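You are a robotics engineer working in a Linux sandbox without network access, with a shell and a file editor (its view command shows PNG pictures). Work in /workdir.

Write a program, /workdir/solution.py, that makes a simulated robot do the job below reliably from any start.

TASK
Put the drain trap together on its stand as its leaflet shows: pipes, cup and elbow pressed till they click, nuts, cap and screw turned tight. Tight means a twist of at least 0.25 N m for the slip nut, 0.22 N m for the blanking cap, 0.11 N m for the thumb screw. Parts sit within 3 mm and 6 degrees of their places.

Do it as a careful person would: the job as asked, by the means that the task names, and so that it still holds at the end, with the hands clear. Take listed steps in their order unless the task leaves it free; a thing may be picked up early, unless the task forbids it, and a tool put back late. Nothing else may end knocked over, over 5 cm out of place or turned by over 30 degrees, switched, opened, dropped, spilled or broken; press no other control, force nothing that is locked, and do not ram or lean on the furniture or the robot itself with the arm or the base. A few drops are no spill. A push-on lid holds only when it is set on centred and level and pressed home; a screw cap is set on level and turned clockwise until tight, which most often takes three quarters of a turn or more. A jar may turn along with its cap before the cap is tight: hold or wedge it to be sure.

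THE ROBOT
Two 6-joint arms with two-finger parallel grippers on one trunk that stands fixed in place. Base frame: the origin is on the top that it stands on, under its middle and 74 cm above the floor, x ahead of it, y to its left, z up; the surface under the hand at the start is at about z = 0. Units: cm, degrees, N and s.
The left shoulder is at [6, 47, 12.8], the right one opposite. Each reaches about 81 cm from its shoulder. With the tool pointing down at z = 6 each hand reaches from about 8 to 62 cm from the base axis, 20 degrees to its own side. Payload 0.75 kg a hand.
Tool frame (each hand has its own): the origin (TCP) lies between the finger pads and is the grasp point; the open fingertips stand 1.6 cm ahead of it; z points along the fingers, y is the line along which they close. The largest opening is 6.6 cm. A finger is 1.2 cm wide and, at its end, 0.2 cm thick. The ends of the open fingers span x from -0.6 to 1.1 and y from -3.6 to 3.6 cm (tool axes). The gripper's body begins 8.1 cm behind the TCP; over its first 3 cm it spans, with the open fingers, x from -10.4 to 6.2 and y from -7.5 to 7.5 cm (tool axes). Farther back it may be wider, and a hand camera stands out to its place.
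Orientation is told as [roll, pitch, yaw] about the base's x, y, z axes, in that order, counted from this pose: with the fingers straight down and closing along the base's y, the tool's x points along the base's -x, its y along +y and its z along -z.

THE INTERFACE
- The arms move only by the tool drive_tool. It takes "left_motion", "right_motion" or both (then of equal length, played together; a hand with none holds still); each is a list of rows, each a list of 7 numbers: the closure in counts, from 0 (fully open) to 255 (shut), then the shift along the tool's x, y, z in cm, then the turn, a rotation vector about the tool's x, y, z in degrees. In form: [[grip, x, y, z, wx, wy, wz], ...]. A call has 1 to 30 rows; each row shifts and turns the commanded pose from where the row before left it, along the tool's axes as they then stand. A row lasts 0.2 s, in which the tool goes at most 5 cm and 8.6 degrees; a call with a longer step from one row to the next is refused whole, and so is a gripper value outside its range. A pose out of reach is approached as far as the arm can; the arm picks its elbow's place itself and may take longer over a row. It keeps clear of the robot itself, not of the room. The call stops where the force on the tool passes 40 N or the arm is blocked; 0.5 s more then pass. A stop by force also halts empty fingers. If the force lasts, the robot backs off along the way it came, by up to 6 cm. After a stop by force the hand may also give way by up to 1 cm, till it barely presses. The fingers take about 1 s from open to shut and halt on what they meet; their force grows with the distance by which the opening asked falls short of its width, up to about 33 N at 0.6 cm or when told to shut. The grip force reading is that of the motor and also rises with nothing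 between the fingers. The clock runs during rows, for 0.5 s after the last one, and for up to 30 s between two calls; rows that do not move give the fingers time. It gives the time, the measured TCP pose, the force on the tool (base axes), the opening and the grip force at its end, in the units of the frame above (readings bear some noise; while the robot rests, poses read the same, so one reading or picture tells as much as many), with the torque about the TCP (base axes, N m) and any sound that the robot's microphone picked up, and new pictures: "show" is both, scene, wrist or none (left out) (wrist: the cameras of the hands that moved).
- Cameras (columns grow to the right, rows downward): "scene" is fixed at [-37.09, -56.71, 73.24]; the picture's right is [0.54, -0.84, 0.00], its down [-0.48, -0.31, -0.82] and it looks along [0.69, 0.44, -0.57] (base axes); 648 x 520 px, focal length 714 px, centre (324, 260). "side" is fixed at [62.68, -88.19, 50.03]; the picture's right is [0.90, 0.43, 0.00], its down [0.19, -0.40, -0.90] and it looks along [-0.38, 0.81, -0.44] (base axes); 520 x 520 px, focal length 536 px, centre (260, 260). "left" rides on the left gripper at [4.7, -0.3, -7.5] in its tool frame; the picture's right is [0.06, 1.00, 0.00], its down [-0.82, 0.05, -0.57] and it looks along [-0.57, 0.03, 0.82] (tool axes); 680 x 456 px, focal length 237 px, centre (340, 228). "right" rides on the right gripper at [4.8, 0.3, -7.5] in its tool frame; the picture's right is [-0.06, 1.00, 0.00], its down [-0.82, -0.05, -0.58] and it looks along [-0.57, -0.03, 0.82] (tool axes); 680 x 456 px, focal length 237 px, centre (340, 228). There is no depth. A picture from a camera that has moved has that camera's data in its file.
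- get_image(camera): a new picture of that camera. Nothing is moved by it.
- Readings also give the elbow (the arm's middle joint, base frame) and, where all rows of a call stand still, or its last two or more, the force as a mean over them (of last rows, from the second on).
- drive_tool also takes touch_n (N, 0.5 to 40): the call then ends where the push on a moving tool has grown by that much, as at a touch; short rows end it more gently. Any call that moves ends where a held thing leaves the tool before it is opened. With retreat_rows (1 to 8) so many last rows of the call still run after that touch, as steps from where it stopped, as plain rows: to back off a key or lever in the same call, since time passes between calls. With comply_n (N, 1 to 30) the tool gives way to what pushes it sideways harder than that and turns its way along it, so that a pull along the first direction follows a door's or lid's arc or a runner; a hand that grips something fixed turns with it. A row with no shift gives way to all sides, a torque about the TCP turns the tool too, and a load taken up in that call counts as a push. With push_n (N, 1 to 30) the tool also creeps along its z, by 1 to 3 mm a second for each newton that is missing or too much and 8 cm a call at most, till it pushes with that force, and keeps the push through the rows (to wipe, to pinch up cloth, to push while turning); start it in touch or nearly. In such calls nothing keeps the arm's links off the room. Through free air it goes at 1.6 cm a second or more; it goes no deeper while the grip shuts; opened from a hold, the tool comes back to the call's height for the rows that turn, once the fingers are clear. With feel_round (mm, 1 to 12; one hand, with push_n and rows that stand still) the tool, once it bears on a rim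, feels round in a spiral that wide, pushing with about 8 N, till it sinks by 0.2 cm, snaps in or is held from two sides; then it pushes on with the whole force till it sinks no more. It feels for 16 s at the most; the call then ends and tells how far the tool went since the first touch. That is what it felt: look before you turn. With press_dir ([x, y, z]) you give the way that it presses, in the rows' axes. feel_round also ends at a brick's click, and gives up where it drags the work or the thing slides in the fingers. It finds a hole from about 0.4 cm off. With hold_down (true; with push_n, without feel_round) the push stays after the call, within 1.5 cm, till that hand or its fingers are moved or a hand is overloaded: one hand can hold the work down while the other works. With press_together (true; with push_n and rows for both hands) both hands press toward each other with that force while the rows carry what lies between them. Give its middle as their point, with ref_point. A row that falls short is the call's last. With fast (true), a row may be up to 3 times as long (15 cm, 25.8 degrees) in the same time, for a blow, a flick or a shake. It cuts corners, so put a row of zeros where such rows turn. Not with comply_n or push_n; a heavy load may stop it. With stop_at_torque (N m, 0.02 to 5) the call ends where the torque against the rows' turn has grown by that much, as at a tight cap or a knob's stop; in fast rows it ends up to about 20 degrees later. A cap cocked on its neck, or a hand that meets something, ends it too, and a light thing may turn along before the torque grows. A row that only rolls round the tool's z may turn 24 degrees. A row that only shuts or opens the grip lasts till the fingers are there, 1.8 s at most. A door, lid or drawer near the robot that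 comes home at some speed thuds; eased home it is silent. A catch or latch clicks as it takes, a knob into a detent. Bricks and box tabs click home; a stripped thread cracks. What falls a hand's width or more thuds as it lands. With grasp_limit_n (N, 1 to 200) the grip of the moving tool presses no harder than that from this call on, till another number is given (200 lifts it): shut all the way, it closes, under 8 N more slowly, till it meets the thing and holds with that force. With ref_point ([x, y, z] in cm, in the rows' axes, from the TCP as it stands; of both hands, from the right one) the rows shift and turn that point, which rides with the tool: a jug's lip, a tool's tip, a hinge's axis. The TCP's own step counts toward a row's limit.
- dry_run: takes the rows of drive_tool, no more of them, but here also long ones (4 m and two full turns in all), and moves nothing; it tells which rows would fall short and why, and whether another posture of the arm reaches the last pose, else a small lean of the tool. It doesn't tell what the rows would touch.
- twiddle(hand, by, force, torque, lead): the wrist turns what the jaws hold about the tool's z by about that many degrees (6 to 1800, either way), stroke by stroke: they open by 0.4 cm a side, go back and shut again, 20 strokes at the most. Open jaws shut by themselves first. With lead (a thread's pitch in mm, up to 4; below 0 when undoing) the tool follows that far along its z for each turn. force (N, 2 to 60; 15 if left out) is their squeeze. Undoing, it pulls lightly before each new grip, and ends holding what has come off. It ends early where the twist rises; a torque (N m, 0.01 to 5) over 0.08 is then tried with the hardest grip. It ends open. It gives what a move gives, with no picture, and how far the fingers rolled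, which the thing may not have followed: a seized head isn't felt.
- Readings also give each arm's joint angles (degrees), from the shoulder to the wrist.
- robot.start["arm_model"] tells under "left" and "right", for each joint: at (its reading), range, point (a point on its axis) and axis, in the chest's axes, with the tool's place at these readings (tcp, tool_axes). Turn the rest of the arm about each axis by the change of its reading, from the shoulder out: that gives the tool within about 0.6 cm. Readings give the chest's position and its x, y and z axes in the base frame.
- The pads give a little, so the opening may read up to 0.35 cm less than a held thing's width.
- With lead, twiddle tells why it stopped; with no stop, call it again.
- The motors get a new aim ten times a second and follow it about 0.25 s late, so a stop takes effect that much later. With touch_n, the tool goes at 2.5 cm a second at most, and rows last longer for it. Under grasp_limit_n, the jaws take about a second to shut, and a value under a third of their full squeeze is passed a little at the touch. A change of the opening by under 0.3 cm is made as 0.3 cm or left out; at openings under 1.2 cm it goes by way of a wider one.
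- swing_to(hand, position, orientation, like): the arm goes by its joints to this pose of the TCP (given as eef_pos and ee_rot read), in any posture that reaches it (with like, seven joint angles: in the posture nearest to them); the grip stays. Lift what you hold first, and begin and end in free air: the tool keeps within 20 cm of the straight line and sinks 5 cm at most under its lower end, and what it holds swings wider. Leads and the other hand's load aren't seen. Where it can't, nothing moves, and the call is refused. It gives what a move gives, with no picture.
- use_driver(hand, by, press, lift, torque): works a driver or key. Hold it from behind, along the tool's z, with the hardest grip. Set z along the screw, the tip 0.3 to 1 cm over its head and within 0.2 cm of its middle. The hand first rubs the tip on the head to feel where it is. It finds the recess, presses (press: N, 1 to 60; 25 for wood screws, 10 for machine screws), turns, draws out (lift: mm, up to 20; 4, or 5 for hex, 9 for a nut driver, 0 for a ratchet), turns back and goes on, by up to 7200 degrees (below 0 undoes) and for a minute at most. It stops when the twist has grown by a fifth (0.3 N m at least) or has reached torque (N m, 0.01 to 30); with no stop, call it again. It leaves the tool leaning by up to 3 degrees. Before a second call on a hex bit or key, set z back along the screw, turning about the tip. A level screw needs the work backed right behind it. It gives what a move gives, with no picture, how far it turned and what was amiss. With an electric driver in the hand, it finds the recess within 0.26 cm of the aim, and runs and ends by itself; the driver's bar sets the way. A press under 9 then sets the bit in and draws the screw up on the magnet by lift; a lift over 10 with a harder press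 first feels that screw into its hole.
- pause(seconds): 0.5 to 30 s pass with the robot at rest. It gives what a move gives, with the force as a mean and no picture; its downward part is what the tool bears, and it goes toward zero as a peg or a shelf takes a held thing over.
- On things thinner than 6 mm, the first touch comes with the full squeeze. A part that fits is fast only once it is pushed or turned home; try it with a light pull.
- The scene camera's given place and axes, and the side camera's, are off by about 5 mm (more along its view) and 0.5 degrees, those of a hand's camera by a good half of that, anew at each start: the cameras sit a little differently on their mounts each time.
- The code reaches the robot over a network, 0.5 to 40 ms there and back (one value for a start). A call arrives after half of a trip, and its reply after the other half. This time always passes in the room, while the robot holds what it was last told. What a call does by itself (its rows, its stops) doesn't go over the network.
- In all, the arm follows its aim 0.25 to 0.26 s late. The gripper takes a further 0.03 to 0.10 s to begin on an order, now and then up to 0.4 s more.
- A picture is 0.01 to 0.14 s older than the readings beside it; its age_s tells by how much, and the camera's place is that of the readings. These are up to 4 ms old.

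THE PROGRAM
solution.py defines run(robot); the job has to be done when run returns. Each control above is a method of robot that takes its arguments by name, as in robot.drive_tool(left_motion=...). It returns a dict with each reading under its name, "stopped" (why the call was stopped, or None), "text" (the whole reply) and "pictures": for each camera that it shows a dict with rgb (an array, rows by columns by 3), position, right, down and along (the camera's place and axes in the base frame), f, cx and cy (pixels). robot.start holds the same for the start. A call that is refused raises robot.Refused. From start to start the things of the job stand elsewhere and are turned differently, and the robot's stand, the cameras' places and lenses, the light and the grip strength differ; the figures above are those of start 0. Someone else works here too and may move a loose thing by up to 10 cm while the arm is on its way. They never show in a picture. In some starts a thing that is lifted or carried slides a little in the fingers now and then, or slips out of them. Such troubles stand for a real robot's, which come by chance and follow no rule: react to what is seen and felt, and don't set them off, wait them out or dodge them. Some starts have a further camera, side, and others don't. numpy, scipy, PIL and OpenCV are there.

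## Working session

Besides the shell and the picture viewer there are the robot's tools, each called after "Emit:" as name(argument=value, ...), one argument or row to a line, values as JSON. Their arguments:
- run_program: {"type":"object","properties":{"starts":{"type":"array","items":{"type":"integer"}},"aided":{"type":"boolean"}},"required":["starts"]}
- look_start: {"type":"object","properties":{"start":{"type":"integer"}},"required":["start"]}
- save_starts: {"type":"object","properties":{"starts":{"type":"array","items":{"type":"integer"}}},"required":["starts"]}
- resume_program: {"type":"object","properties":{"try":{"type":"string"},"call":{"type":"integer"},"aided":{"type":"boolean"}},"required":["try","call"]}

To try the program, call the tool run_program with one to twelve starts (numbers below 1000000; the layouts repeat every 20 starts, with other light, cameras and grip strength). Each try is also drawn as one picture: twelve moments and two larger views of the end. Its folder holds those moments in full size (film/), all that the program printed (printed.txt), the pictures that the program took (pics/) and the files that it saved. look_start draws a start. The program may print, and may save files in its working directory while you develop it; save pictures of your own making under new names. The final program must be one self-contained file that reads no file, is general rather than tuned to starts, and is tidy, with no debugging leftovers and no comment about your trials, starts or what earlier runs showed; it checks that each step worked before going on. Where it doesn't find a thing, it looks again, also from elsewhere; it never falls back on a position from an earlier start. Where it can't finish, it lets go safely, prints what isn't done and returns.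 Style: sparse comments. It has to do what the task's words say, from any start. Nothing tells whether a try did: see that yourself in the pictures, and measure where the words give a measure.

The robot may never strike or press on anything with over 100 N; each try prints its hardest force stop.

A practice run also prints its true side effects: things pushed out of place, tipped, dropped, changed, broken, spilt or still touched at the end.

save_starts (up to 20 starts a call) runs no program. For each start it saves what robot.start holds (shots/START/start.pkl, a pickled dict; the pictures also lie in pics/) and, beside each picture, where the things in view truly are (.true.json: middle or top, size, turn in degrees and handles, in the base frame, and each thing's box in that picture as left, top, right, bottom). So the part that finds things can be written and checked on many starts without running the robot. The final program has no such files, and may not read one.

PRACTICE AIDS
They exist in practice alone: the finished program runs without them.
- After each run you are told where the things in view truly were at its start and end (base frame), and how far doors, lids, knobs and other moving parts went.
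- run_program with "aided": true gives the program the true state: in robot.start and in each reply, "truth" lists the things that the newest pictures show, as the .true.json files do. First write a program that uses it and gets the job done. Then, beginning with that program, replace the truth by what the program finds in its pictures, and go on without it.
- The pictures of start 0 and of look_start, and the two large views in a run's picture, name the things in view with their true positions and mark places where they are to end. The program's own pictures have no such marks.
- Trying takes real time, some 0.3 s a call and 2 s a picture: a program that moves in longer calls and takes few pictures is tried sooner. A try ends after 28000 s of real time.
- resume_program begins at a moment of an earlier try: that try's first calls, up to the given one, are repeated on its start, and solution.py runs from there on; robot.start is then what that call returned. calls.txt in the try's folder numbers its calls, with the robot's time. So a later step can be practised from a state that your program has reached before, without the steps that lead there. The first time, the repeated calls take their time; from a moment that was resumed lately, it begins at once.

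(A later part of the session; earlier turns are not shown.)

View /tmp/m113.png

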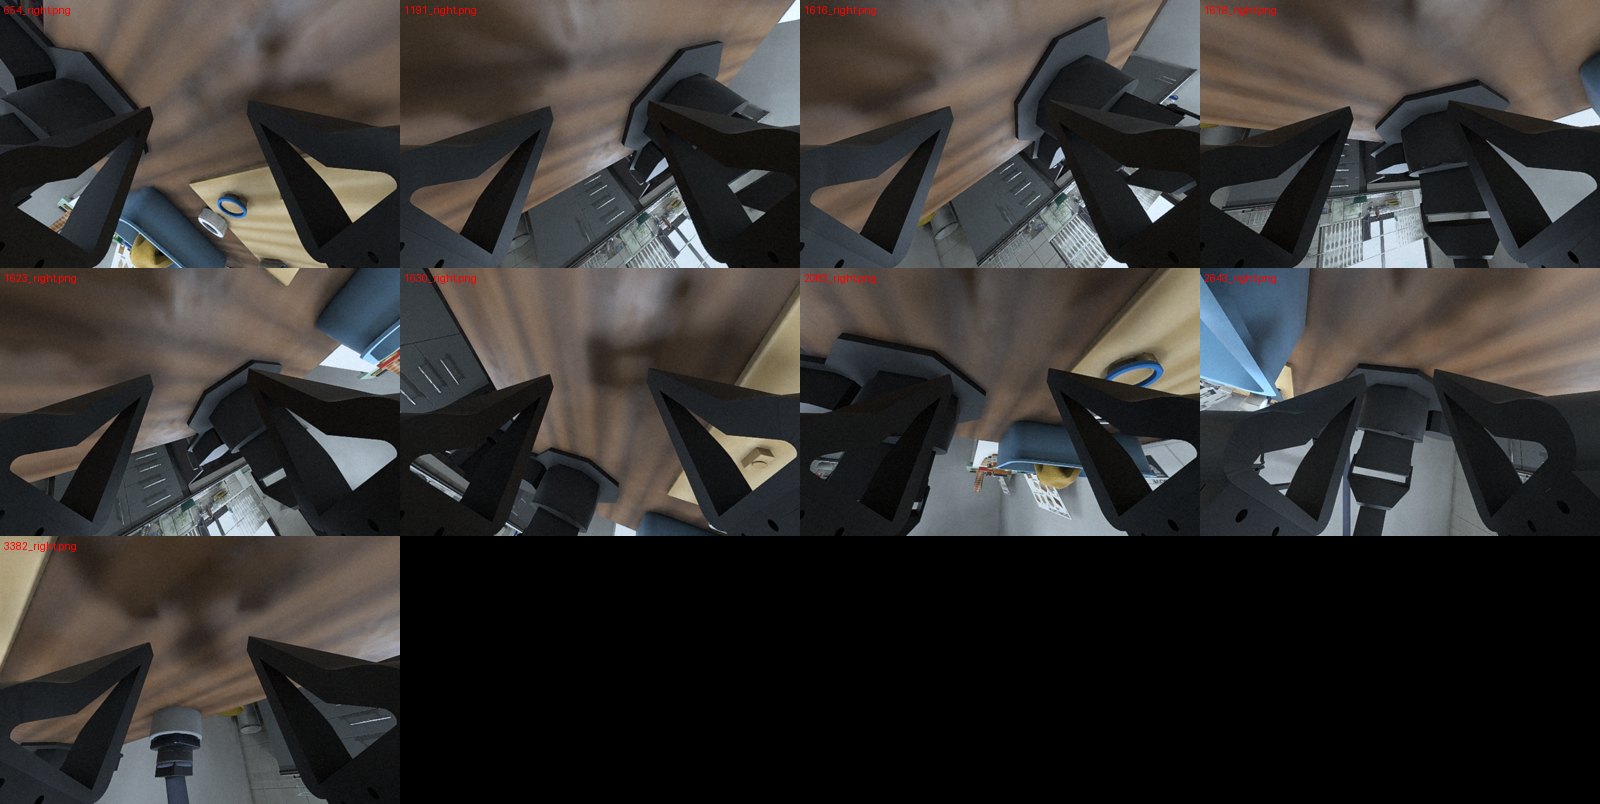

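View /tmp/ends.png

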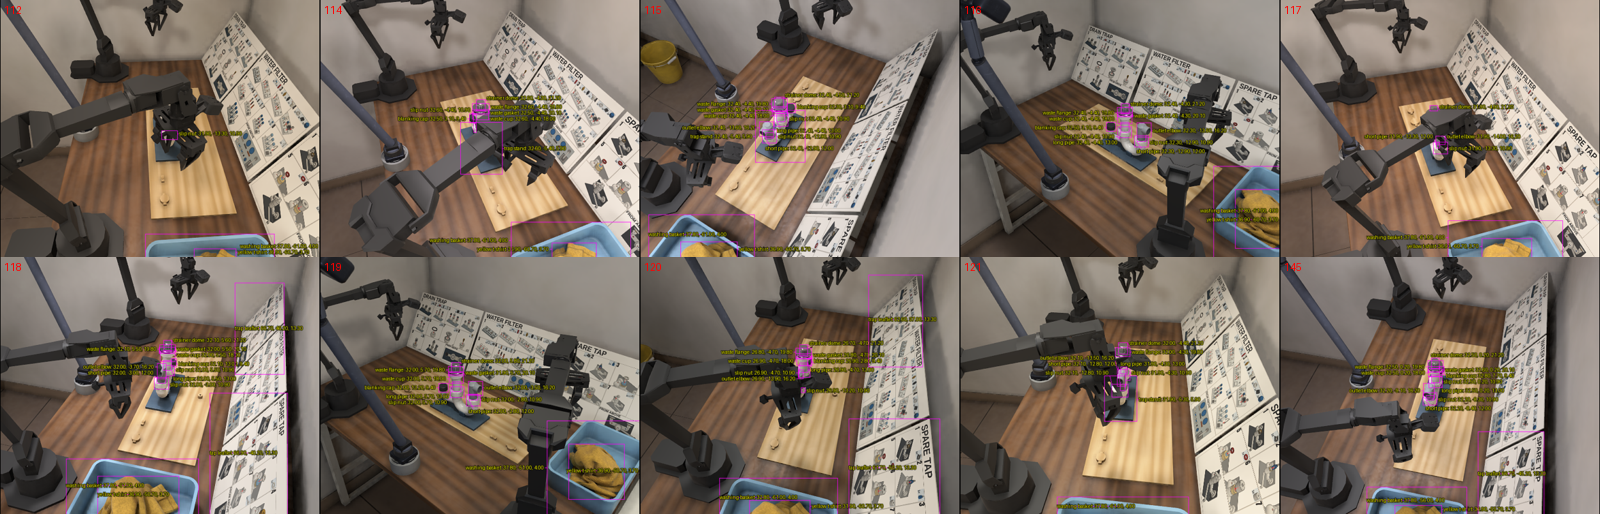

